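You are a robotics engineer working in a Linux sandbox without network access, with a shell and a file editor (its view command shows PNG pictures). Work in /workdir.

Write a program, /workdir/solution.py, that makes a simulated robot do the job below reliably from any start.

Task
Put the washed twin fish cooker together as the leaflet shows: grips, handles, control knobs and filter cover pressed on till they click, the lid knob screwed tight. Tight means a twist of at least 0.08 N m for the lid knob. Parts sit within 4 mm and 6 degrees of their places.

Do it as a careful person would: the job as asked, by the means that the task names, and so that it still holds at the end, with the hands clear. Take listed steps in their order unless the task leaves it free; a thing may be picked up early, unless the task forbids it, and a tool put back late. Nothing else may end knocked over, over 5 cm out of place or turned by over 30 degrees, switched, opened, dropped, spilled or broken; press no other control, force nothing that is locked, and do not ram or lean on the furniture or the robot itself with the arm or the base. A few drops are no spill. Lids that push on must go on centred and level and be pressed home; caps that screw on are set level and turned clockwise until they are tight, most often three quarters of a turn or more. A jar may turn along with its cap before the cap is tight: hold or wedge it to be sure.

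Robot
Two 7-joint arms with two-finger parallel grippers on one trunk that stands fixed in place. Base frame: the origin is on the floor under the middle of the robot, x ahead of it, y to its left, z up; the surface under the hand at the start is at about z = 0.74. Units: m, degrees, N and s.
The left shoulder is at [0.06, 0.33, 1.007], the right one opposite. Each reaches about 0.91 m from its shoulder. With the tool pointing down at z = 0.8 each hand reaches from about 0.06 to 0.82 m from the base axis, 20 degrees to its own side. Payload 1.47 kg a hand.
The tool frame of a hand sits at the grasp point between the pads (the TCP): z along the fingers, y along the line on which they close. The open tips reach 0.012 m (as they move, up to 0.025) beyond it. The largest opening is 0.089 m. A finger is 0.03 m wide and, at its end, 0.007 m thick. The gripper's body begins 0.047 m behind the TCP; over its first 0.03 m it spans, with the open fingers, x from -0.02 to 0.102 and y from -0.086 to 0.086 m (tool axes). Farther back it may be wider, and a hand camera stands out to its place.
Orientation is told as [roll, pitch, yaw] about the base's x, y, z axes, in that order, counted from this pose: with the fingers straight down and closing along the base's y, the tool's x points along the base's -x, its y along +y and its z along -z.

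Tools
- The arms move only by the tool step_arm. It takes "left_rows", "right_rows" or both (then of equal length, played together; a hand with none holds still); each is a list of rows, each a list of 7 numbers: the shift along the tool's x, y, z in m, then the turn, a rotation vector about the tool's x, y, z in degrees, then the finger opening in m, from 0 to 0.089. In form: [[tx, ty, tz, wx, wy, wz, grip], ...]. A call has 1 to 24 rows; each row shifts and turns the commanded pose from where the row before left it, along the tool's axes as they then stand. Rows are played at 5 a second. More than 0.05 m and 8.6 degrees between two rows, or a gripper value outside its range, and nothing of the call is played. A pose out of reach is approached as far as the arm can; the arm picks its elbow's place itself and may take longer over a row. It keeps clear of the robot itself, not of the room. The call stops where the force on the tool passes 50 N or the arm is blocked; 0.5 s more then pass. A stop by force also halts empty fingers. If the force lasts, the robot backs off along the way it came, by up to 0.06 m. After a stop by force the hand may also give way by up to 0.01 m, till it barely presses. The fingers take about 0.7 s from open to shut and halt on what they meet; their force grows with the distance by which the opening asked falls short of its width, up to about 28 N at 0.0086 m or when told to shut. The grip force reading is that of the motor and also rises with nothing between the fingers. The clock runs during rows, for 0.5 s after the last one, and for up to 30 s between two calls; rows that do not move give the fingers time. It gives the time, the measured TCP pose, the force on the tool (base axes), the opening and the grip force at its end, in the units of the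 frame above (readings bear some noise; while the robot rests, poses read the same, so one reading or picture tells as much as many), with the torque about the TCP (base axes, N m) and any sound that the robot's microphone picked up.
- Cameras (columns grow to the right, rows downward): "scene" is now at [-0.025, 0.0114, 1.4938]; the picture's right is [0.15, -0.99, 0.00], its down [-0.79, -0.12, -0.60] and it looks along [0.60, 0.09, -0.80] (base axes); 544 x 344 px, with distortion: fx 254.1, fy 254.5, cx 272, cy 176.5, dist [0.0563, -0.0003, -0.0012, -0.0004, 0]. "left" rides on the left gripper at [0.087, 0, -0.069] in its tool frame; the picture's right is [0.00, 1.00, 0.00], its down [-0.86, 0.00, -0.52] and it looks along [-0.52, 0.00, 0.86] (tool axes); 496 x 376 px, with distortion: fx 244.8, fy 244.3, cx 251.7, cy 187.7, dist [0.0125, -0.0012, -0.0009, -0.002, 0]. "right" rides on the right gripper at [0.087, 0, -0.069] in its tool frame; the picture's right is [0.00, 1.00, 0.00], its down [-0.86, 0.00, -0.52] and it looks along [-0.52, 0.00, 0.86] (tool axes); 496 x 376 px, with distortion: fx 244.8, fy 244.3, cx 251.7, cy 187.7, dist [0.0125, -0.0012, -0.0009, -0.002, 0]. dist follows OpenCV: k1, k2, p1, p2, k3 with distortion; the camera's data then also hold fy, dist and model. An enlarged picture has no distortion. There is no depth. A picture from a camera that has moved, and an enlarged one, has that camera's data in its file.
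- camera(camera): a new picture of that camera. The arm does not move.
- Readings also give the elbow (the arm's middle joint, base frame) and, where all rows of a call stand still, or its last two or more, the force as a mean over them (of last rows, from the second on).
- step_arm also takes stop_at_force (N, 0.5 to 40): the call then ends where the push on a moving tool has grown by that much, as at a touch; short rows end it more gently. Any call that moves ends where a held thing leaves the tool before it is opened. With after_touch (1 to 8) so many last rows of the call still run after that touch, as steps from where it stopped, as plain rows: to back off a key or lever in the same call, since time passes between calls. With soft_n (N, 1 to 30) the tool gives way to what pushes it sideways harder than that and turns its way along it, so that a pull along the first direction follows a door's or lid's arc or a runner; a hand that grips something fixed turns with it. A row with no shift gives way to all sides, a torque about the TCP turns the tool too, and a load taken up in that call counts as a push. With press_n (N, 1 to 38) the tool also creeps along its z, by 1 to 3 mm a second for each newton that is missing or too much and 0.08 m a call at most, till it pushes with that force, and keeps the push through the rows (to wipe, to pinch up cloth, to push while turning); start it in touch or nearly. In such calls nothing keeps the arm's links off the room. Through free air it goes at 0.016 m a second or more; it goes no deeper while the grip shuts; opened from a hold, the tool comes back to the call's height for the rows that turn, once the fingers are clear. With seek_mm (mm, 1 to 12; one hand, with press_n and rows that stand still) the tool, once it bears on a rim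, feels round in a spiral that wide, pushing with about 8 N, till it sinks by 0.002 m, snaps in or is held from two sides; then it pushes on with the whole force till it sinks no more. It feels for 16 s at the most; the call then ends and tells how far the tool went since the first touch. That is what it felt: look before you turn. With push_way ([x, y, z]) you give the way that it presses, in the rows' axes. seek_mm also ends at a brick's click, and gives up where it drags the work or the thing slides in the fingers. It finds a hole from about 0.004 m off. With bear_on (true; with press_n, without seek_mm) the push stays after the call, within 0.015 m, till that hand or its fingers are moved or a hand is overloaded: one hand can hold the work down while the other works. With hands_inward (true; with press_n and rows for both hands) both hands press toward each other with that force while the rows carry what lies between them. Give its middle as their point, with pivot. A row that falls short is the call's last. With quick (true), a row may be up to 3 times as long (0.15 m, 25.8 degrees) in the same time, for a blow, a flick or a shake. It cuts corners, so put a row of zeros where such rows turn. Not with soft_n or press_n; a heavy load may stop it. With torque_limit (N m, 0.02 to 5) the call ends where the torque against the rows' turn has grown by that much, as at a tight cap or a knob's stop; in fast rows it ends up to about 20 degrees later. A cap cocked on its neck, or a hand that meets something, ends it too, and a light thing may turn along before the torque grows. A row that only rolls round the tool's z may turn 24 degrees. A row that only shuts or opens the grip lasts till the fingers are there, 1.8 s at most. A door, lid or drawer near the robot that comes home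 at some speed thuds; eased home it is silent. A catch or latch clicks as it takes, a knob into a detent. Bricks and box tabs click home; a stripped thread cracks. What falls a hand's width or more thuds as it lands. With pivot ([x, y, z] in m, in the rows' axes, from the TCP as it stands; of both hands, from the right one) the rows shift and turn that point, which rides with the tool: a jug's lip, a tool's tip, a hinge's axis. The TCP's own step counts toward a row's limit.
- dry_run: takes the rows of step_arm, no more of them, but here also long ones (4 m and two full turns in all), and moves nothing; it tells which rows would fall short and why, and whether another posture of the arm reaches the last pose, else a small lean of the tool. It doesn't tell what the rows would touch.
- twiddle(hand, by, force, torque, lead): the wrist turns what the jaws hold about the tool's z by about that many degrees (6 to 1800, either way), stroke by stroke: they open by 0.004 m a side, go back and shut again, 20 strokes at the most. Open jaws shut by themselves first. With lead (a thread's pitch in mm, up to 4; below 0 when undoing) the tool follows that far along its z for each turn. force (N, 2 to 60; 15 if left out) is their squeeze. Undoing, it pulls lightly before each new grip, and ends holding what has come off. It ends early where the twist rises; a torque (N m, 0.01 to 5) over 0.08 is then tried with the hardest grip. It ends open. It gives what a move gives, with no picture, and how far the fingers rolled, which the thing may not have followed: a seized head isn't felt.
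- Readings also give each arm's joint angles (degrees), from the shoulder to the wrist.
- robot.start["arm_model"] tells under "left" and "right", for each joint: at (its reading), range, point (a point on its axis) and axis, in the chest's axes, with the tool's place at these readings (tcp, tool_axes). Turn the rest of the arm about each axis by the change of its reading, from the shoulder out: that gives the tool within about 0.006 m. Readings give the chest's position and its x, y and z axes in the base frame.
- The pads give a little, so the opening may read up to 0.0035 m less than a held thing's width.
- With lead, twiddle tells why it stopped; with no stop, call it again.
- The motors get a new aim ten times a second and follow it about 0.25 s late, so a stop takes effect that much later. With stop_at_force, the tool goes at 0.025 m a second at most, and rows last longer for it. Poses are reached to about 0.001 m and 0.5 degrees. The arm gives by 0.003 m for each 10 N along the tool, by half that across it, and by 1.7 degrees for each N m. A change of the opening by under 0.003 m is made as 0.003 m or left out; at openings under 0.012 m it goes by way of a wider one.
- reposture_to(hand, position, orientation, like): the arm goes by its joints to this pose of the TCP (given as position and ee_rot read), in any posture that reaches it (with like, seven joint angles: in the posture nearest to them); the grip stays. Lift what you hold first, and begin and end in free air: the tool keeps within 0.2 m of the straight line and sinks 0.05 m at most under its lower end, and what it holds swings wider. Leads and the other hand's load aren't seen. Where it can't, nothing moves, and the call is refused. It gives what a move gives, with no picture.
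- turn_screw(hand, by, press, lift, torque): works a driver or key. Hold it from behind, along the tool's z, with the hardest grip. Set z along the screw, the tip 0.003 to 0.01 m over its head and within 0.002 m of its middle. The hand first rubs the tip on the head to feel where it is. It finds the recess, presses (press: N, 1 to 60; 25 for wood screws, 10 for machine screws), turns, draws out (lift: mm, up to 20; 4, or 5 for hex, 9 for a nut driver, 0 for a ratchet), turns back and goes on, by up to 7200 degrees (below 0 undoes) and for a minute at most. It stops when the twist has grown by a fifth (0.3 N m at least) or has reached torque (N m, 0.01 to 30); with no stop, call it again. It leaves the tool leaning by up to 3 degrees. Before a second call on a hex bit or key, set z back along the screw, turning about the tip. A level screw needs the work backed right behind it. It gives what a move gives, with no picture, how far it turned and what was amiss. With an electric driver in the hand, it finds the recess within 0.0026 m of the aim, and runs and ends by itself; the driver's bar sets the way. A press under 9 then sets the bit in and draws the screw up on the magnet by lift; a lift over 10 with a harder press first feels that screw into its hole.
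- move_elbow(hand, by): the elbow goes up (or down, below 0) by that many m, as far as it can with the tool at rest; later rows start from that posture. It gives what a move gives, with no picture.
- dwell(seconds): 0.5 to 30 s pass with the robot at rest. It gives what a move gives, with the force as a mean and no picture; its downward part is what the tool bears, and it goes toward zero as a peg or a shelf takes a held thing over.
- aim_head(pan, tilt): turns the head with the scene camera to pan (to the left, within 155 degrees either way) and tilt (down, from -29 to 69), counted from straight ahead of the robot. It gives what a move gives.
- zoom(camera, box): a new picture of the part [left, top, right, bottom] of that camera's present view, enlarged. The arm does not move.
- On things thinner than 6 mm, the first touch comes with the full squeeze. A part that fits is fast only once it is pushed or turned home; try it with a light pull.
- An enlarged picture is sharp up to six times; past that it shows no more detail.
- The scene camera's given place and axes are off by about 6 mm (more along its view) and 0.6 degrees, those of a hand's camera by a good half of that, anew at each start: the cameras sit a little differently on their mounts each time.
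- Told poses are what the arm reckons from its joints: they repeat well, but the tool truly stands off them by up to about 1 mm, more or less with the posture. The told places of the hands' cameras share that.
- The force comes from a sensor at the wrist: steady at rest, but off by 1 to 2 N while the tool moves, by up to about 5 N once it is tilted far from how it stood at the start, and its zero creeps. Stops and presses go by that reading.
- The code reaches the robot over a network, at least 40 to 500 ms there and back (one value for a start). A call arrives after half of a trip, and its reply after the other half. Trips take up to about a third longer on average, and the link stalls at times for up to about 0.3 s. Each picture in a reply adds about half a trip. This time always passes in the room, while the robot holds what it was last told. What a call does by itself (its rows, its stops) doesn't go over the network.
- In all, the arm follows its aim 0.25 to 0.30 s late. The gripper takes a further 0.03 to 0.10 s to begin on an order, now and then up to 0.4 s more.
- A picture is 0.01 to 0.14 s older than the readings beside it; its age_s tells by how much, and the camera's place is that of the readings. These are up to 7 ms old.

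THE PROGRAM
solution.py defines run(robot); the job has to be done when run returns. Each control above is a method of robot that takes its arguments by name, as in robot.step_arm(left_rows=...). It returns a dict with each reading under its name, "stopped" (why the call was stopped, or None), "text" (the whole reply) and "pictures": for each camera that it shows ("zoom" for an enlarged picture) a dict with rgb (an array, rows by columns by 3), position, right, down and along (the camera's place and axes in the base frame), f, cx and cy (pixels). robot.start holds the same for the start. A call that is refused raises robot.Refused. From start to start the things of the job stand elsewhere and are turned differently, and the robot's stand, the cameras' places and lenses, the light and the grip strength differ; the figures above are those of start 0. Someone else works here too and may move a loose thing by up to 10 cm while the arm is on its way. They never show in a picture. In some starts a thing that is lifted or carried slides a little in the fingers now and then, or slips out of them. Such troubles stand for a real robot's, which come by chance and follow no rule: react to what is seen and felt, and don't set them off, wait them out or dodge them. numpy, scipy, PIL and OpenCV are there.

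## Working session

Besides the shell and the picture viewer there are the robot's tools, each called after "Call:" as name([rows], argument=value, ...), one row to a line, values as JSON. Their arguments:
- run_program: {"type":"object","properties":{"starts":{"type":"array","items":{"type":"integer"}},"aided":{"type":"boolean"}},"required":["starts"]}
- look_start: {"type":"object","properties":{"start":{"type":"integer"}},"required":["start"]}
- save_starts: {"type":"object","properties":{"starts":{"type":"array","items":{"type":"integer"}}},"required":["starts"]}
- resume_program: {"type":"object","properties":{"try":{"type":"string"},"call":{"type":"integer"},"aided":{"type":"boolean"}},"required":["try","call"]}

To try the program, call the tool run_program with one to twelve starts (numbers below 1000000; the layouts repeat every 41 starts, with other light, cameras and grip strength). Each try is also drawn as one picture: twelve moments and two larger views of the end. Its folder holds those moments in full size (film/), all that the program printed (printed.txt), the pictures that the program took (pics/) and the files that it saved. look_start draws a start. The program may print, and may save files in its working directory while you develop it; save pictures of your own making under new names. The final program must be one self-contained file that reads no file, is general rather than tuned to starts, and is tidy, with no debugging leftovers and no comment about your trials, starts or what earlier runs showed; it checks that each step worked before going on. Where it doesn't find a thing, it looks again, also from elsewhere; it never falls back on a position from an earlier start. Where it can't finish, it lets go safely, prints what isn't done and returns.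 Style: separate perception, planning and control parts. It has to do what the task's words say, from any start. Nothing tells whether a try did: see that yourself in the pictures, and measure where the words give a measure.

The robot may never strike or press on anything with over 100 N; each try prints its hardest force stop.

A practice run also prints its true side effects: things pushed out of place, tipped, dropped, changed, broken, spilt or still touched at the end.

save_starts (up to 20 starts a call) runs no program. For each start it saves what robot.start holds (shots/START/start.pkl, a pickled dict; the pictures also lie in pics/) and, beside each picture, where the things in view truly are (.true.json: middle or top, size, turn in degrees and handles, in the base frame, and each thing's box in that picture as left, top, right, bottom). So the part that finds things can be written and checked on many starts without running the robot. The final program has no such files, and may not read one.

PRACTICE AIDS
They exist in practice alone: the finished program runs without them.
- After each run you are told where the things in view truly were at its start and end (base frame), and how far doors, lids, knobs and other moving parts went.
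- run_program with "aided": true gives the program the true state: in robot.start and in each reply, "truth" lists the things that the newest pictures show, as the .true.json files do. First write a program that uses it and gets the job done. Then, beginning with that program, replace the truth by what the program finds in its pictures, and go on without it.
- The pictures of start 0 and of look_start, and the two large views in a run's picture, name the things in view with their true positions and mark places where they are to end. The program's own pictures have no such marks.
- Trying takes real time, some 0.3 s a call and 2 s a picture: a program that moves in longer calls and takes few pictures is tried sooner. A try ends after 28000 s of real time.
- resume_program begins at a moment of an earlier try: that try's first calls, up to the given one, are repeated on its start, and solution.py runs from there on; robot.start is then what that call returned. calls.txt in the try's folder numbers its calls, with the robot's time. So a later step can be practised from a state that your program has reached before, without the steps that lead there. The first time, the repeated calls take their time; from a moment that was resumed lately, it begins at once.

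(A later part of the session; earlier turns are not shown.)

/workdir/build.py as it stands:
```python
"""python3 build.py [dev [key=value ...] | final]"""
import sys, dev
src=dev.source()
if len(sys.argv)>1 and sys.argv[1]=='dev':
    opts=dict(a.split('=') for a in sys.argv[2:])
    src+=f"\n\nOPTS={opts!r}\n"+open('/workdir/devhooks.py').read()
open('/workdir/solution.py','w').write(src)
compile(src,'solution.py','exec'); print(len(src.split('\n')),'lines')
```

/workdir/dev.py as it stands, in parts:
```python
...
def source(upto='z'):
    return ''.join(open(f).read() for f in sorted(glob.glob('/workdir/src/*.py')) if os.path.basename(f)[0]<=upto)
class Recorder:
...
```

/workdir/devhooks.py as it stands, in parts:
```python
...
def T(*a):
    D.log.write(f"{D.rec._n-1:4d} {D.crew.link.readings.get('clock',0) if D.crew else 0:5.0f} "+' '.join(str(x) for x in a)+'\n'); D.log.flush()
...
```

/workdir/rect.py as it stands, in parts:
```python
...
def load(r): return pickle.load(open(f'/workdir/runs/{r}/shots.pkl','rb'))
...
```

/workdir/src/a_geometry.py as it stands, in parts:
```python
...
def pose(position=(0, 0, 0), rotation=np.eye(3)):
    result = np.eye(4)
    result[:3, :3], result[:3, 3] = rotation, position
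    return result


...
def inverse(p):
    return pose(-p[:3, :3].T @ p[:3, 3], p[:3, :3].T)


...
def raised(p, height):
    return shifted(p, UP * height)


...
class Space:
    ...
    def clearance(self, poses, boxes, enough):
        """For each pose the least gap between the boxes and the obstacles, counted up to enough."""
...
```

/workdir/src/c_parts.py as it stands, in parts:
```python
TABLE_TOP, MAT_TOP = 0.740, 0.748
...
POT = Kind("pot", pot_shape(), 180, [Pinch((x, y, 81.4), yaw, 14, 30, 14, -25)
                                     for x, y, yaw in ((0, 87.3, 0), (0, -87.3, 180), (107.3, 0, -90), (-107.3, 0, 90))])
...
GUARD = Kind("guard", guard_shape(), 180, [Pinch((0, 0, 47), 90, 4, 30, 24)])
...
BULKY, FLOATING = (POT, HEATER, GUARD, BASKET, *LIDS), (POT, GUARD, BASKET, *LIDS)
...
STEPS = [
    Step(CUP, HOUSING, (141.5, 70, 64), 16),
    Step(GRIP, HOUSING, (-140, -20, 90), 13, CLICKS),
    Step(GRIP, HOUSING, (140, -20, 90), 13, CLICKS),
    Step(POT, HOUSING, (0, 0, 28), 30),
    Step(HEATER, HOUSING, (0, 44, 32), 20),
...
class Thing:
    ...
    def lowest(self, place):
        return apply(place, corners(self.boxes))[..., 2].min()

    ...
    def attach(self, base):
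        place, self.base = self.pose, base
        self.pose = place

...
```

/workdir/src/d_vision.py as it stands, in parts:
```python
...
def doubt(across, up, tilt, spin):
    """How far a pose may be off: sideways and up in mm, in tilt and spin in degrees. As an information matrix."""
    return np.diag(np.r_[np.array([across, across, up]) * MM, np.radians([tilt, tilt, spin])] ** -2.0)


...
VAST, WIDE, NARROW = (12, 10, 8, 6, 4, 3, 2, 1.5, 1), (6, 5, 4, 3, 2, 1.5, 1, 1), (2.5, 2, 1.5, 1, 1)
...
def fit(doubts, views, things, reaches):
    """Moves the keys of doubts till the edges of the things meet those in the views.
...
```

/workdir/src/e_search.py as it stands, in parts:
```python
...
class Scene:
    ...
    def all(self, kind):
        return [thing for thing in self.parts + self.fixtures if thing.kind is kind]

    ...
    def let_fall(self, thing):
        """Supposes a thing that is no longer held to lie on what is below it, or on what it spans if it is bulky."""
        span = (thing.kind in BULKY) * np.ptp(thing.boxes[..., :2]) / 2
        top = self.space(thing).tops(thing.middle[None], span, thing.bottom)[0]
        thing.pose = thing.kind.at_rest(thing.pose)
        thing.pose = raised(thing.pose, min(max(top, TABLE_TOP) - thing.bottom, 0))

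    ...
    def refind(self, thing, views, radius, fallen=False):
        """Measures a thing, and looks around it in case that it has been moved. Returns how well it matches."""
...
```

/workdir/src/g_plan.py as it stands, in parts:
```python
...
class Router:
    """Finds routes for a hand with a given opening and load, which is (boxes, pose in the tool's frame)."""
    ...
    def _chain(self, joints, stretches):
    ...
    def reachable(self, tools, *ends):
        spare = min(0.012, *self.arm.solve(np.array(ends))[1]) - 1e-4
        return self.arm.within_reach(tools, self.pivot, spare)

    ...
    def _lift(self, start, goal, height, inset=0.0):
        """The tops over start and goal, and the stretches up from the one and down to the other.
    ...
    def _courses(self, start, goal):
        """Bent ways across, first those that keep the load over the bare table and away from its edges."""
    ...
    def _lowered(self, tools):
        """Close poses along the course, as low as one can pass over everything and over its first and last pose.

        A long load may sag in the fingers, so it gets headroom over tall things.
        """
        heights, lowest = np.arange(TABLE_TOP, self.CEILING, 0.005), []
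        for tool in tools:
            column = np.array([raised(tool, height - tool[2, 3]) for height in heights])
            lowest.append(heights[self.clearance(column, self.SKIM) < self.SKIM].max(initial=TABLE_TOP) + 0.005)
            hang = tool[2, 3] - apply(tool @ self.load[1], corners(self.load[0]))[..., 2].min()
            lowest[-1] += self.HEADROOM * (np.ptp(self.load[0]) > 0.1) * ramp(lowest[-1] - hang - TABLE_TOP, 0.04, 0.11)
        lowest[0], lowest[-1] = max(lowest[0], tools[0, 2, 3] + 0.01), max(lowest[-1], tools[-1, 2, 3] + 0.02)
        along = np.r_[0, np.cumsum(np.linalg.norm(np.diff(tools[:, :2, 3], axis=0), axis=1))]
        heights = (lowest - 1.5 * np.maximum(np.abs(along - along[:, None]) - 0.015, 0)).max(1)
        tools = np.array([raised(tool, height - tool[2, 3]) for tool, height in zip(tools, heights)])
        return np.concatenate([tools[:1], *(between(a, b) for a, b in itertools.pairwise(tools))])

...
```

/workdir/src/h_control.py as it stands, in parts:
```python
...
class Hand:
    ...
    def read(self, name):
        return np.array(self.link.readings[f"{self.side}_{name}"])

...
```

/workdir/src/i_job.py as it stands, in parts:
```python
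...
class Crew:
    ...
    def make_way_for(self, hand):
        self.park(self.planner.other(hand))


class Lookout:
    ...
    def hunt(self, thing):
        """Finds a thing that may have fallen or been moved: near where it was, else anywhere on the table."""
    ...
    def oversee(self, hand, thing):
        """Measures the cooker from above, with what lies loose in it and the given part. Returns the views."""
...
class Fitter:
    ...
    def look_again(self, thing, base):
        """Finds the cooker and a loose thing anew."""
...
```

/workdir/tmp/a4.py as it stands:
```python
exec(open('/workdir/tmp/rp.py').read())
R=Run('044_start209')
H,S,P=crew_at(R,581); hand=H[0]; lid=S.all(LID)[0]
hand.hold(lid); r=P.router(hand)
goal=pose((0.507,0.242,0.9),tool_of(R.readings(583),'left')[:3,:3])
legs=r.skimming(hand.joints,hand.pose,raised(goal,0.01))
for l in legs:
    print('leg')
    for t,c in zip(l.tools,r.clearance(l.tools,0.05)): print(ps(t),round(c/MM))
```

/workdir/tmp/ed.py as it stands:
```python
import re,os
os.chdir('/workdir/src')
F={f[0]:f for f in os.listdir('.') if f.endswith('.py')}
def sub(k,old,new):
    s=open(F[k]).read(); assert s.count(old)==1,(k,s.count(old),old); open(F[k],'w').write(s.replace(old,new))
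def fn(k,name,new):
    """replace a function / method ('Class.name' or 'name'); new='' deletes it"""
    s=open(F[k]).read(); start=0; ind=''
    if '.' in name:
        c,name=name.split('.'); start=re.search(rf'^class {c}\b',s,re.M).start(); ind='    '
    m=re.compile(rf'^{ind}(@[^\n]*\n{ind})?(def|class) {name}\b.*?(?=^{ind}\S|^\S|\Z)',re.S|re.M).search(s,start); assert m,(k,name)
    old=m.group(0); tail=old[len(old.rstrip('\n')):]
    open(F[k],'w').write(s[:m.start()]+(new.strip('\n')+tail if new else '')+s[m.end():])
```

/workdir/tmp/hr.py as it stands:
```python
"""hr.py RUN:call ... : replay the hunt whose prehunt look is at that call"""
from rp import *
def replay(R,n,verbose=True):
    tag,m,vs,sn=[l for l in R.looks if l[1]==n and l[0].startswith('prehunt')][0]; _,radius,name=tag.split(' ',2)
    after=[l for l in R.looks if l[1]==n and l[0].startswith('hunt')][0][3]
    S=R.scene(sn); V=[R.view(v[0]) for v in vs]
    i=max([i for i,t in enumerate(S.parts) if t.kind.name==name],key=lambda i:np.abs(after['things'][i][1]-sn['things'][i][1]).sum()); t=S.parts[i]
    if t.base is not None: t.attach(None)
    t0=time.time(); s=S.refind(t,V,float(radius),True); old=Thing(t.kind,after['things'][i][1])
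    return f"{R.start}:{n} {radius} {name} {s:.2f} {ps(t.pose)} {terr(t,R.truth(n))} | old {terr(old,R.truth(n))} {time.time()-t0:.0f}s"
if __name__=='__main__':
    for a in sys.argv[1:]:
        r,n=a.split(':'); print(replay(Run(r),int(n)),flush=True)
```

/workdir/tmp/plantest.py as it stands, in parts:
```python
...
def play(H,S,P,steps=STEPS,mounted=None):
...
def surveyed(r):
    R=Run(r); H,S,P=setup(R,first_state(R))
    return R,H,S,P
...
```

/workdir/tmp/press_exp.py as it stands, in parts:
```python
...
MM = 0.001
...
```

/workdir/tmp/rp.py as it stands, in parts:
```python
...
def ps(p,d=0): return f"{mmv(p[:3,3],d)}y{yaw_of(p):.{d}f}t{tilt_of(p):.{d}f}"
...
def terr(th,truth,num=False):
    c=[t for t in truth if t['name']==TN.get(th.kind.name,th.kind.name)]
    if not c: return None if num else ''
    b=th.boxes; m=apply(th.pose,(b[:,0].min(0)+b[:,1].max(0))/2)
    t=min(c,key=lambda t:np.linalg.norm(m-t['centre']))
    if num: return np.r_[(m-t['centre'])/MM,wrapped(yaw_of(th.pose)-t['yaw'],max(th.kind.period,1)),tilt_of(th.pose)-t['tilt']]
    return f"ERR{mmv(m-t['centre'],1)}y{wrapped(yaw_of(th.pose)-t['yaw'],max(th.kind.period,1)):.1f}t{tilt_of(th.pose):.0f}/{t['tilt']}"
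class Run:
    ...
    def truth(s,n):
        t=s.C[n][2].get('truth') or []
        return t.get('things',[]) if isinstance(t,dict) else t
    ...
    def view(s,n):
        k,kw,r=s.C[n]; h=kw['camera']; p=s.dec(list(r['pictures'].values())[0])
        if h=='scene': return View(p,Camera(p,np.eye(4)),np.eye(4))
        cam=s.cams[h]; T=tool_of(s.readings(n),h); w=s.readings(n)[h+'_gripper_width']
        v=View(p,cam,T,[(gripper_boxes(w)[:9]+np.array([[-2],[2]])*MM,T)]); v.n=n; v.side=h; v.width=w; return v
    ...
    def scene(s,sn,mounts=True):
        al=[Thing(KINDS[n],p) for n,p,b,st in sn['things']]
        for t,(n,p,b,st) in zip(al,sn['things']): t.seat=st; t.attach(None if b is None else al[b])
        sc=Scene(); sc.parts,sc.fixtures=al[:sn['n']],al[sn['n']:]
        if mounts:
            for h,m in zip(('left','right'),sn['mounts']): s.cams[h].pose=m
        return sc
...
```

```bash
cd /workdir && export OMP_NUM_THREADS=1 OPENBLAS_NUM_THREADS=1 && cat > tmp/e3.py <<'E'
exec(open('/workdir/tmp/ed.py').read())
fn('i','Fitter.look_again','''    def look_again(self, thing, base):
        """Finds the cooker and a loose thing anew. A bulky one comes first, since it may lie on the cooker and hide it."""
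        for sought in (thing, base) if thing.kind in BULKY else (base, thing):
            with contextlib.suppress(Setback):
                if sought is base:
                    self.crew.make_way_for(self.crew.left)
                    self.lookout.oversee(self.crew.left, base)
                elif thing.base is None:
                    self.lookout.hunt(thing)
''')
E
python tmp/e3.py; grep -h "  scan" runs/044_*/trace.txt | cut -c1-150; cat > tmp/g8.py <<'E'
exec(open('/workdir/tmp/rp.py').read())
for st in sys.argv[1:]:
    R=Run('044_start'+st)
    for tag,n,vs,sn in R.looks:
        if tag!='scan guard': continue
        S=R.scene(sn); V=[R.view(v[0]) for v in vs]; g=S.all(GUARD)[0]; p0=g.pose; e0=terr(g,R.truth(n),True)
        if e0 is None: continue
        out=[]
        for x in range(-8,9,2):
            g.pose=p0@pose((x*MM,0,0)); s=fit({g:doubt(1.5,.1,.03,.4)},V,S.parts,NARROW)[g]
            out.append(f"{(inverse(p0)@g.pose)[0,3]/MM:.0f}:{s:.2f}")
        print(st,n,'true x',round(-(p0[:3,:3].T@e0[:3])[0],1),'y',round(-(p0[:3,:3].T@e0[:3])[1],1),' '.join(out),flush=True)
E
(python tmp/g8.py 205 206 207 210 &  python tmp/g8.py 211 212 213 215 216; wait)
```

```text
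 534  1079   scan 2 0.60 (-0.1 -0.1 -0.0)[-0.0 -0.0 0.0]ERR(-0 -1 -0)y0t0/0 due (-0.2 0.1 -0.0)[0.0 -0.0 0.3]
 887  1862   scan 2 0.72 (-0.1 -0.0 -0.0)[0.0 0.0 0.0]ERR(-0 -0 -0)y0t0/0 due (2.0 -7.6 -0.0)[0.0 0.0 0.1]
 933  1952   scan 2 0.72 (0.0 -0.0 -0.0)[-0.0 -0.0 0.0]ERR(0 -6 -0)y0t0/0 due (5.3 -0.1 -0.0)[0.0 -0.0 0.3]
 982  2040   scan 2 0.72 (0.0 0.0 -0.0)[0.0 -0.0 0.0]ERR(-1 4 0)y0t0/0 due (-4.3 0.7 -0.0)[0.0 0.0 0.3]
 718  1354   scan 2 0.74 (-0.0 -0.0 -0.0)[0.0 -0.0 -0.0]ERR(-4 2 -0)y0t0/0 due (0.5 5.2 -0.0)[0.0 -0.0 -0.2]
 771  1442   scan 2 0.63 (0.2 0.0 -0.0)[-0.0 -0.0 -0.0]ERR(0 1 -0)y-0t0/0 due (-0.4 -0.8 -0.0)[0.0 -0.0 0.5]
1026  2002   scan 2 0.68 (-0.0 0.0 -0.0)[-0.0 -0.0 0.0]ERR(-0 1 -0)y-0t0/0 due (0.0 -0.7 -0.0)[0.0 -0.0 0.6]
 483   868   scan 2 0.64 (0.1 0.0 -0.0)[0.0 0.0 -0.0]ERR(0 0 -0)y-0t0/0 due (-0.7 0.2 -0.0)[0.0 -0.0 0.3]
 555   927   scan 2 0.71 (-0.1 -0.0 0.0)[-0.0 0.0 0.0]ERR(-1 0 0)y-0t0/0 due (-0.6 0.6 0.0)[-0.0 -0.0 0.1]
 515  1048   scan 2 0.75 (0.0 -0.0 -0.0)[0.0 0.0 -0.0]ERR(-0 -5 -0)y0t0/0 due (1.2 5.5 -0.0)[-0.0 0.0 -0.1]
 572  1142   scan 2 0.68 (0.0 0.2 -0.0)[-0.0 0.0 -0.0]ERR(0 0 0)y-0t0/0 due (-0.0 0.9 -0.0)[-0.0 0.0 -0.4]
 862  1798   scan 2 0.63 (0.5 -0.2 -0.0)[0.0 0.0 0.1]ERR(1 -0 0)y-0t0/0 due (0.5 1.5 -0.0)[0.0 0.0 -0.4]
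 471   882   scan 2 0.63 (-0.0 0.1 -0.0)[0.0 -0.0 0.0]ERR(-0 -0 0)y0t0/0 due (-0.8 -1.2 -0.0)[-0.0 0.0 0.1]
 517   981   scan 2 0.68 (-0.0 0.1 -0.0)[-0.0 -0.0 0.0]ERR(-0 1 -0)y0t0/0 due (0.1 0.9 -0.0)[0.0 -0.0 0.3]
 811  1619   scan 2 0.69 (-0.0 -0.1 -0.0)[-0.0 -0.0 0.0]ERR(-0 1 0)y0t0/0 due (0.4 -7.7 -0.0)[0.0 -0.0 0.2]
 866  1714   scan 2 0.59 (0.1 0.0 -0.0)[-0.0 0.0 -0.0]ERR(-0 1 0)y0t0/0 due (-0.1 0.3 -0.0)[0.0 -0.0 0.1]
 453   937   scan 2 0.62 (0.0 0.0 -0.0)[-0.0 -0.0 0.0]ERR(1 0 0)y-0t0/0 due (-0.5 0.8 -0.0)[0.0 -0.0 -0.1]
 739  1599   scan 2 0.65 (-4.5 0.2 -0.0)[-0.0 -0.0 0.0]ERR(1 4 0)y-0t0/0 due (-1.9 -6.9 -0.0)[0.0 -0.0 -0.1]
 790  1693   scan 2 0.58 (0.0 -0.1 -0.0)[0.0 0.0 -0.0]ERR(-1 -0 -0)y0t0/0 due (0.5 -0.6 -0.0)[0.0 0.0 -0.5]
 553  1115   scan 2 0.67 (0.1 0.0 -0.0)[0.0 -0.0 0.0]ERR(0 0 0)y0t0/0 due (-0.9 -0.2 -0.0)[-0.0 0.0 -0.0]
 455   804   scan 2 0.66 (0.0 0.2 -0.0)[-0.0 0.0 -0.0]ERR(0 1 0)y0t0/0 due (-1.1 -0.4 -0.0)[-0.0 0.0 -0.0]
 912  1664   scan 2 0.67 (-1.4 4.5 -0.0)[0.0 0.0 0.3]ERR(-4 -1 0)y0t0/0 due (3.2 -8.7 -0.0)[0.0 0.0 0.0]
 968  1761   scan 2 0.61 (0.2 -0.1 -0.0)[-0.0 0.0 -0.0]ERR(0 -0 -0)y-0t0/0 due (-0.4 -0.0 -0.0)[0.0 0.0 -0.1]
211 471 true x -0.1 y -0.1 -7:0.49 -5:0.52 -4:0.59 -0:0.64 0:0.63 1:0.59 4:0.66 4:0.66 9:0.57
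205 534 true x -0.5 y 0.4 -9:0.56 -5:0.55 -4:0.63 -2:0.50 0:0.60 2:0.47 5:0.58 6:0.53 9:0.58
205 887 true x -0.3 y 0.2 -8:0.65 -5:0.62 -4:0.75 -2:0.57 0:0.72 2:0.56 4:0.68 6:0.67 8:0.64
205 933 true x -5.7 y 0.4 -9:0.72 -5:0.54 -4:0.63 -1:0.60 0:0.72 1:0.57 5:0.60 6:0.63 9:0.56
212 517 true x 1.2 y 0.1 -8:0.56 -6:0.63 -4:0.73 -3:0.67 -0:0.68 1:0.71 5:0.65 6:0.70 8:0.62
205 982 true x 4.0 y 0.6 -8:0.43 -5:0.60 -5:0.55 -2:0.52 -0:0.72 2:0.63 4:0.54 5:0.56 9:0.60
212 811 true x 0.6 y 0.1 -8:0.59 -5:0.67 -4:0.74 -1:0.68 0:0.67 2:0.62 4:0.68 5:0.74 8:0.56
212 866 true x 0.6 y 0.3 -9:0.47 -5:0.60 -4:0.68 -3:0.59 -0:0.53 1:0.69 5:0.69 6:0.70 7:0.56
213 453 true x 0.1 y -0.7 -8:0.56 -5:0.56 -4:0.65 -2:0.54 -0:0.62 2:0.54 4:0.61 5:0.55 9:0.63
206 718 true x -4.9 y 0.4 -8:0.63 -6:0.71 -4:0.68 -2:0.53 0:0.74 0:0.75 5:0.57 5:0.55 8:0.52
213 739 true x 4.3 y -1.1 -6:0.59 -6:0.59 -5:0.55 -1:0.58 -0:0.65 2:0.53 4:0.62 6:0.53 8:0.60
206 771 true x -0.1 y 0.9 -7:0.60 -6:0.61 -5:0.57 -1:0.56 -0:0.63 1:0.59 4:0.68 5:0.68 9:0.59
213 790 true x -0.4 y 0.5 -7:0.47 -6:0.52 -5:0.55 -2:0.53 0:0.58 2:0.45 4:0.60 6:0.51 8:0.53
206 1026 true x -0.5 y 0.9 -7:0.66 -6:0.66 -5:0.62 -1:0.55 0:0.68 2:0.51 4:0.74 4:0.67 9:0.64
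215 553 true x 0.4 y 0.1 -8:0.53 -5:0.63 -4:0.65 -3:0.61 -0:0.67 1:0.63 4:0.71 5:0.71 9:0.64
207 483 true x 0.0 y 0.2 -8:0.48 -6:0.52 -4:0.50 -3:0.56 -0:0.64 1:0.54 4:0.65 5:0.64 9:0.56
216 455 true x 0.3 y 0.6 -7:0.39 -6:0.50 -4:0.60 -2:0.51 -0:0.66 1:0.55 4:0.66 6:0.50 9:0.52
210 515 true x -5.1 y 0.0 -9:0.61 -6:0.70 -4:0.69 -2:0.53 -0:0.75 3:0.56 4:0.62 6:0.62 8:0.58
216 912 true x -4.1 y 0.2 -9:0.59 -5:0.66 -4:0.67 -2:0.42 -0:0.67 3:0.48 4:0.56 5:0.53 7:0.52
210 572 true x 0.1 y -0.1 -9:0.57 -6:0.49 -4:0.74 -1:0.64 -0:0.67 1:0.67 5:0.65 5:0.65 8:0.52
216 968 true x 0.2 y -0.2 -9:0.47 -5:0.63 -5:0.63 -0:0.63 -0:0.63 0:0.54 4:0.62 4:0.58 8:0.50
210 862 true x -0.1 y -0.6 -9:0.51 -5:0.53 -4:0.62 -1:0.57 0:0.60 2:0.51 5:0.60 6:0.51 8:0.47
```

```bash
cd /workdir && export OMP_NUM_THREADS=1 OPENBLAS_NUM_THREADS=1 && cat tmp/pt.sh; cat tmp/plantest.py | head -60; (cd tmp; timeout 500 python hr.py 044_start208:230 044_start214:1083 ) & (timeout 500 python tmp/plantest.py 0 4 ; wait)
```

```text
#!/bin/bash
cd /workdir/tmp
printf '%s\n' 029_start41 029_start42 029_start43 031_start44 029_start45 031_start46 030_start47 031_start48 031_start49 031_start50 031_start51 031_start52 031_start53 030_start54 031_start55 031_start56 030_start57 030_start58 031_start59 031_start60 | OMP_NUM_THREADS=1 OPENBLAS_NUM_THREADS=1 xargs -P $(nproc) -n 2 python plantest.py
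"""python plantest.py RUN.. : plan every step offline from the surveyed state, with routes as at run time"""
from rp import *
SK=[]
class Fake(Hand):
    pose=property(lambda s:s._p); joints=property(lambda s:s._q); width=property(lambda s:s._w)
    def at(s,legs): s._p,s._q=legs[-1].tools[-1],legs[-1].joints[-1]
def setup(R,sn):
    H,S,P=crew_at(R,0,sn)
    for h in H: h.__class__=Fake; h._p=h.home; h._q=h.arm.solve(h.home)[0][0]; h._w=WIDEST
    return H,S,P
def go(P,h,goal,log):
    r=P.router(h); legs=None
    if h.load:
        t=time.time(); legs=r.skimming(h.joints,h.pose,goal); SK.append((h.load.kind.name,legs,r,time.time()-t))
        if not legs: log.append('NOSKIM')
    legs=legs or r.route(h.joints,h.pose,goal)
    if not legs:
        legs=r.detour(h.joints,h.pose,goal); log.append('DETOUR' if legs else 'NOROUTE')
    if legs: h.at(legs)
    else: h._p=goal; h._q=h.arm.solve(goal)[0][0]
def play(H,S,P,steps=STEPS,mounted=None):
    mounted=mounted or []; out=[]
    for step in steps:
        base=[t for t in S.all(HOUSING)+mounted if t.kind is step.base][step.which]
        th=min((t for t in S.all(step.part) if t not in mounted),key=lambda t:np.linalg.norm(t.middle-H[0].arm.shoulder))
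        seat=base.pose@pose(np.array(step.seat)*MM); log=[]; t0=time.time()
        for moves in range(5):
            try: p=P.transfer(th,step,seat,moves<2)
            except Setback as e: log.append('FAIL '+str(e)[:14]); break
            h=p.hand; o=P.other(h); log.append(h.side[0]+('' if p.final else 'p' if p.taken_by else 's')+('%d'%(180-tilt_of(th.pose@p.grasp.hold)) if tilt_of(th.pose@p.grasp.hold)<150 else ''))
            if not alike(o.pose,o.home,.01,5): go(P,o,o.home,log)
            h._w=p.opening; g=th.pose@p.grasp.hold; hv=pose((0,0,-P.HOVER)); go(P,h,g@hv,log)
            h._q=h.arm.track(h._q,between(g@hv,g))[-1]; h._p=g; h._w=p.grasp.width; h.hold(th)
            if p.taken_by:
                go(P,h,p.place@p.grasp.hold,log); h.hold(None); o._w=p.taken_by.width+.012
                go(P,o,th.pose@p.taken_by.hold@pose((0,0,-.1)),log); g=th.pose@p.taken_by.hold; o._q=o.arm.track(o._q,between(o._p,g))[-1]; o._p=g; o.hold(th)
                g=h._p@pose((0,0,-.1)); h._q=h.arm.track(h._q,between(h._p,g))[-1]; h._p=g; go(P,h,h.home,log)
                p=P.standing(o,th,[(0,p.taken_by,o._w)],step,P.seatings(th,step,seat)); h=o
                if not p: log.append('FAIL stand'); o.hold(None); break
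            go(P,h,raised(p.place,step.hover if p.final else .02)@p.grasp.hold,log); h.hold(None); th.pose=p.place
            g=p.place@p.grasp.seated@hv; h._q=h.arm.track(h._q,between(h._p,g))[-1]; h._p=g; h._w=min(p.opening,p.grasp.width+.008)
            if p.final: break
        else: log.append('FAIL loop')
        th.attach(base); th.offset=th.seat=pose(np.array(step.seat)*MM); mounted.append(th)
        if th.kind in FLOATING and not P.regrip([th]): log.append('NOREGRIP')
        if th.kind is COVER:
            log+=['NOREGRIP '+t.kind.name for t in mounted if t.kind in(HANDLE,COVER) and not P.regrip([t])]
        out.append('+'.join(log)+(f'({time.time()-t0:.0f}s)' if time.time()-t0>8 else ''))
    return out
def surveyed(r):
    R=Run(r); H,S,P=setup(R,first_state(R))
    return R,H,S,P
if __name__=='__main__':
    for r in sys.argv[1:]:
        R,H,S,P=surveyed(r); print(r[-2:],' '.join(play(H,S,P)),flush=True)
        if len(sys.argv)==2:
            ims=[]
            for name,legs,r,t in SK:
                g=np.indices((200,170)).transpose(1,2,0)[::-1,::-1]*(0.004,0.007)+(0.15,-0.45)
                im=cv2.cvtColor((np.clip((r.space.tops(g,0,1.02)-0.70)/0.22,0,1)*255).astype('u1'),cv2.COLOR_GRAY2BGR)
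Traceback (most recent call last):
  File "/workdir/tmp/plantest.py", line 55, in <module>
    R,H,S,P=surveyed(r); print(r[-2:],' '.join(play(H,S,P)),flush=True)
            ~~~~~~~~^^^
  File "/workdir/tmp/plantest.py", line 51, in surveyed
    R=Run(r); H,S,P=setup(R,first_state(R))
  File "/workdir/tmp/rp.py", line 26, in __init__
    s.dir=dev.folder(run); s.C=dev.calls(run,False); s.start=int(s.dir.split('start')[-1].split('_')[0])
          ~~~~~~~~~~^^^^^
  File "/workdir/dev.py", line 24, in folder
    def folder(run): return sorted(glob.glob(f'/workdir/runs/{run}')+glob.glob(f'/workdir/runs/{run}_*'))[0]
                            ~~~~~~~~~~~~~~~~~~~~~~~~~~~~~~~~~~~~~~~~~~~~~~~~~~~~~~~~~~~~~~~~~~~~~~~~~~~~~^^^
IndexError: list index out of range
```

```bash
cd /workdir && export OMP_NUM_THREADS=1 OPENBLAS_NUM_THREADS=1 && (cd tmp; timeout 550 python plantest.py 029_start41 029_start45 031_start48 031_start55 030_start58 & timeout 550 python plantest.py 029_start42 031_start44 031_start50 031_start52 031_start59; wait)
```

```text
41 l l l l l ls+l l rs+l l l+NOSKIM ls+l ls+l l rs+l rs+l rs+l rs+l(10s)
42 l ls41+l(14s) l l l ls+NOSKIM+l ls+NOSKIM+l rs+l(8s) l+NOSKIM rs+l l rs+l l rs+l rs+l rp+NOSKIM+l(10s) rs+l(11s)
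44 l ls+l ls+NOSKIM+l l l ls+NOSKIM+l l rs+NOSKIM+l l l+NOSKIM l l l rs+l rs+l rp+NOSKIM+NOSKIM+l rs+l
45 l l+NOSKIM l l l l l rs+l l l+NOSKIM l l ls+NOSKIM+l(38s) rs+l rs+l rs+l+DETOUR rs+l+DETOUR
50 l l l l l ls+NOSKIM+l l rs+l l l+NOSKIM l rs+NOSKIM+l l rs+l rs+l rs+l+DETOUR rs+l
48 ls+l ls+l l l l l ls+l rs+NOSKIM+l+DETOUR l l+NOSKIM l l l rs+l rs+l rs+ls+DETOUR+NOSKIM+l(10s) rs+l
52 l ls+NOSKIM+l l l l l l l l l+NOSKIM l l l rs+l rs+l+DETOUR rs+l+DETOUR rs+l
55 l l l l l ls+l l rs+l l l+NOSKIM l ls+l l rs+l rs+l rs+ls+DETOUR+NOSKIM+l(9s) rs+l
59 l ls+NOSKIM+l l l l l l rs+NOSKIM+l l l+NOSKIM l l l rs+l rs+l rs+l+DETOUR rs+l
58 l l l l l l l rs+l l+NOSKIM rs+l rs+l rs+l l rs+l rs+l rs+l rs+l
```

```bash
cd /workdir/tmp && export OMP_NUM_THREADS=1 OPENBLAS_NUM_THREADS=1 && (timeout 550 python hr.py 044_start208:230 & timeout 550 python hr.py 044_start214:1083; wait); grep -h "HUNT.*\(guard\|basket\|pot\|lid \)" ../runs/039_start17[15]/trace.txt | cut -c1-120 | head -20
```

```text
214:1083 0.16 guard 0.64 (484 -254 749)y84t0 ERR(-0.0 -0.8 -4.5)y-0.2t0/2 | old ERR(-0.0 -0.8 -4.5)y-0.2t0/2 21s
208:230 0.16 pot 0.15 (593 239 752)y92t0 ERR(20.7 6.8 -109.0)y-8.7t0/31 | old ERR(20.7 6.8 -109.0)y-8.7t0/31 29s
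 387   774   HUNT 0.16 guard 0.38 (547 -15 753)y-97t0 ERR(-8 -16 -17)y1t0/12 100s
 415   836   HUNT 0.6 guard 0.35 (547 -17 754)y-98t3 ERR(-6 -18 -16)y0t3/12 262s
 429   882   HUNT 0.03 guard 0.45 (552 16 749)y-98t0 ERR(-3 15 -21)y0t0/12 88s
 446   940   HUNT 0.16 guard 0.46 (551 17 745)y-98t2 ERR(-4 17 -26)y-0t2/12 91s
 460   980   HUNT 0.03 guard 0.39 (553 18 737)y-98t0 ERR(-2 17 -34)y0t0/12 90s
 484  1075   HUNT 0.16 guard 0.46 (564 24 749)y-95t0 ERR(-5 14 -19)y1t0/12 36s
 498  1110   HUNT 0.03 guard 0.40 (565 23 751)y-96t3 ERR(-3 14 -17)y0t3/12 37s
 514  1166   HUNT 0.16 guard 0.52 (562 5 749)y-96t2 ERR(-7 -4 -19)y0t2/12 34s
 528  1208   HUNT 0.03 guard 0.47 (563 5 749)y-96t2 ERR(-7 -4 -19)y0t2/12 27s
 544  1265   HUNT 0.16 guard 0.52 (562 10 740)y-95t0 ERR(-7 -0 -28)y1t0/12 57s
 558  1306   HUNT 0.03 guard 0.49 (564 8 740)y-95t0 ERR(-5 -2 -28)y1t0/12 29s
 576  1366   HUNT 0.16 guard 0.50 (563 9 743)y-96t2 ERR(-5 -0 -25)y0t2/12 25s
 590  1406   HUNT 0.03 guard 0.47 (563 8 740)y-95t0 ERR(-5 -2 -28)y1t0/12 29s
 606  1464   HUNT 0.16 guard 0.49 (562 2 748)y-95t0 ERR(-6 -8 -20)y1t0/12 34s
 620  1502   HUNT 0.03 guard 0.49 (562 7 748)y-95t0 ERR(-6 -3 -20)y1t0/12 24s
 636  1558   HUNT 0.16 guard 0.53 (562 9 751)y-96t3 ERR(-6 0 -17)y-1t3/12 28s
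 650  1597   HUNT 0.03 guard 0.47 (561 10 752)y-95t0 ERR(-7 0 -16)y0t0/12 23s
 669  1653   HUNT 0.16 guard 0.53 (562 11 752)y-95t0 ERR(-6 1 -16)y-0t0/12 23s
 683  1692   HUNT 0.03 guard 0.44 (561 11 754)y-95t0 ERR(-7 1 -14)y0t0/12 22s
 700  1744   HUNT 0.16 guard 0.51 (561 11 753)y-95t0 ERR(-7 1 -15)y-0t0/12 26s
```

```bash
cd /workdir && export OMP_NUM_THREADS=1 OPENBLAS_NUM_THREADS=1 && grep -n "def source" -A5 dev.py; cat > tmp/a8.py <<'E'
exec(open('/workdir/tmp/rp.py').read())
R=Run('044_start208'); n=230
tag,m,vs,sn=[l for l in R.looks if l[1]==n and l[0].startswith('prehunt')][0]
S=R.scene(sn); V=[R.view(v[0]) for v in vs]; t=S.all(POT)[0]; t.attach(None); t.pose=raised(t.pose,.17); S.let_fall(t); print(ps(t.pose))
t0=time.time(); print(S.refind(t,V,.16,True),terr(t,R.truth(n)),time.time()-t0)
E
python tmp/a8.py & sed -i 's#/workdir/src/#"+os.environ.get("SRC","/workdir/src")+"/#' /dev/null; python - <<'E'
s=open('/workdir/dev.py').read()
print([l for l in s.split('\n') if 'src' in l])
E
wait
```

```text
4:def source(upto='z'):
5-    return ''.join(open(f).read() for f in sorted(glob.glob('/workdir/src/*.py')) if os.path.basename(f)[0]<=upto)
6-class Recorder:
7-    """wraps the robot; logs calls and replies; pictures as png bytes"""
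8-    def __init__(s,robot):
9-        import cv2,numpy as np
["    return ''.join(open(f).read() for f in sorted(glob.glob('/workdir/src/*.py')) if os.path.basename(f)[0]<=upto)"]
(588 233 865)y91t0
0.7637057964677649 ERR(0.4 1.9 -0.2)y-0.3t31/31 25.922720909118652sed: couldn't edit /dev/null: not a regular file
```

```bash
cd /workdir && export OMP_NUM_THREADS=1 OPENBLAS_NUM_THREADS=1 && sed -i "s#glob.glob('/workdir/src/\*.py')#glob.glob(os.environ.get('SRC','/workdir/src')+'/*.py')#" dev.py && cd tmp && (SRC=/workdir/old/src_044 timeout 550 python plantest.py 029_start42 031_start44 031_start50  & SRC=/workdir/old/src_044 timeout 550 python plantest.py 029_start45 031_start48 031_start59; wait)
```

```text
42 l ls41+l l l l ls+NOSKIM+l ls+NOSKIM+l rs+l l rs+l l rs+l l rs+l rs+l rp+NOSKIM+l rs+l
45 l l+NOSKIM l l l l l rs+l l l l l ls+l(32s) rs+l rs+l rs+l+DETOUR rs+l+DETOUR
44 l ls+l ls+NOSKIM+l l l ls+NOSKIM+l l rs+NOSKIM+l l l l l l rs+l rs+l rp+NOSKIM+NOSKIM+l rs+l
48 ls+l ls+l l l l l ls+l rs+NOSKIM+l+DETOUR l l l l l rs+l rs+l rs+ls+DETOUR+NOSKIM+l(9s) rs+l
50 l l l l l ls+NOSKIM+l l rs+l l l l rs+NOSKIM+l l rs+l rs+l rs+l+DETOUR rs+l
59 l ls+NOSKIM+l l l l l l rs+NOSKIM+l l l l l l rs+l rs+l rs+l+DETOUR rs+l
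```

```bash
cd /workdir/tmp && export OMP_NUM_THREADS=1 OPENBLAS_NUM_THREADS=1 && cat > a9.py <<'E'
from plantest import *
import rp
R,H,S,P=surveyed('031_start59')
m=[]; old=Router.skimming
def sk(self,j,a,b):
    r=old(self,j,a,b)
    if not r and np.linalg.norm((a-b)[:2,3])>.06 and np.ptp(self.load[0])>.12:
        print('fail',ps(a),ps(b))
        for course in list(self._courses(a,b))[:2]:
            across=self._lowered(course); c=self.clearance(self.reachable(across,a,b),.03)
            up, down = self._lift(a, b, across[0, 2, 3])[1], self._lift(a, b, across[-1, 2, 3])[2]
            print(len(across),'min',c.min(),c.argmin(),ps(across[c.argmin()]),'maxz',across[:,2,3].max(),[bool(self._chain(j,x)) for x in ([up],[up,(self.reachable(across,a,b),self.MARGIN/2)],[up,(self.reachable(across,a,b),self.MARGIN/2),down])],ps(across[-1]))
    return r
Router.skimming=sk
print(play(H,S,P,STEPS[:10]))
E
python a9.py
```

```text
fail (519 -375 806)y32t175 (299 175 818)y-0t175
79 min -0.0028651347815461014 0 (519 -375 1190)y32t175 maxz 1.1900000000000002 [True, False, False] (299 175 944)y-0t175
78 min -0.0028651347815461014 0 (519 -375 1190)y32t175 maxz 1.1900000000000002 [True, False, False] (299 175 938)y-0t175
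fail (281 -315 843)y-89t160 (499 335 898)y99t160
95 min -0.01333837021449441 0 (281 -315 1190)y-89t160 maxz 1.1900000000000002 [False, False, False] (499 335 1015)y99t160
88 min -0.015832135719057137 6 (342 -289 1190)y-66t160 maxz 1.1900000000000002 [False, False, False] (499 335 1015)y99t160
['l', 'ls+NOSKIM+l', 'l', 'l', 'l', 'l', 'l', 'rs+NOSKIM+l', 'l', 'l+NOSKIM']
```

```bash
cd /workdir && export OMP_NUM_THREADS=1 OPENBLAS_NUM_THREADS=1 && cat > tmp/e4.py <<'E'
exec(open('/workdir/tmp/ed.py').read())
sub('g','''            lowest.append(heights[self.clearance(column, self.SKIM) < self.SKIM].max(initial=TABLE_TOP) + 0.005)
''','''            open_above = np.convolve(self.clearance(column, self.SKIM) < self.SKIM, np.ones(22))[21:] == 0
            lowest.append(heights[open_above].min(initial=self.CEILING))
''')
sub('g','''as low as one can pass over everything and over its first and last pose.''','''as low as one can pass in the open, over its first and last pose.''')
E
python tmp/e4.py; cd tmp; python a4.py | head -16; (timeout 550 python plantest.py 029_start42 031_start44 031_start50  & timeout 550 python plantest.py 029_start45 031_start48 031_start59; wait)
```

```text
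leg
(400 -127 794)y-90t180 14
(400 -127 808)y-90t180 28
(400 -127 822)y-90t180 42
(400 -127 836)y-90t180 50
(400 -127 850)y-90t180 50
(400 -127 861)y-90t180 50
(400 -127 873)y-90t180 50
(400 -127 884)y-90t180 50
(400 -127 896)y-90t180 50
leg
(400 -127 896)y-90t180 50
(402 -119 908)y-90t180 46
(403 -111 920)y-90t180 39
(405 -103 932)y-90t180 31
(406 -96 944)y-91t180 30
42 l ls41+l(8s) l l l ls+NOSKIM+l ls+NOSKIM+l rs+l l rs+l l rs+l l rs+l rs+l rp+NOSKIM+l rs+l
45 l l+NOSKIM l l l l l rs+l l l l l ls+NOSKIM+l(32s) rs+l rs+l rs+l+DETOUR rs+l+DETOUR
44 l ls+l ls+NOSKIM+l l l ls+NOSKIM+l l rs+NOSKIM+l l l l l l rs+l rs+l rp+NOSKIM+NOSKIM+l rs+l
48 ls+l ls+l l l l l ls+l rs+NOSKIM+l+DETOUR l l l l l rs+l rs+l rs+ls+DETOUR+NOSKIM+l(8s) rs+l
50 l l l l l ls+NOSKIM+l l rs+l l l l rs+NOSKIM+l l rs+l rs+l rs+l+DETOUR rs+l
59 l ls+NOSKIM+l l l l l l rs+NOSKIM+l l l l l l rs+l rs+l rs+l+DETOUR rs+l
```

```bash
cd /workdir && cp -r src old/src_045 && python build.py dev secs=3900 cap=12 && python -c "
import ast;ast.parse(open('solution.py').read())" && grep -n "^OPTS" solution.py
```

```text
3313 lines
3103:OPTS={'secs': '3900', 'cap': '12'}
```

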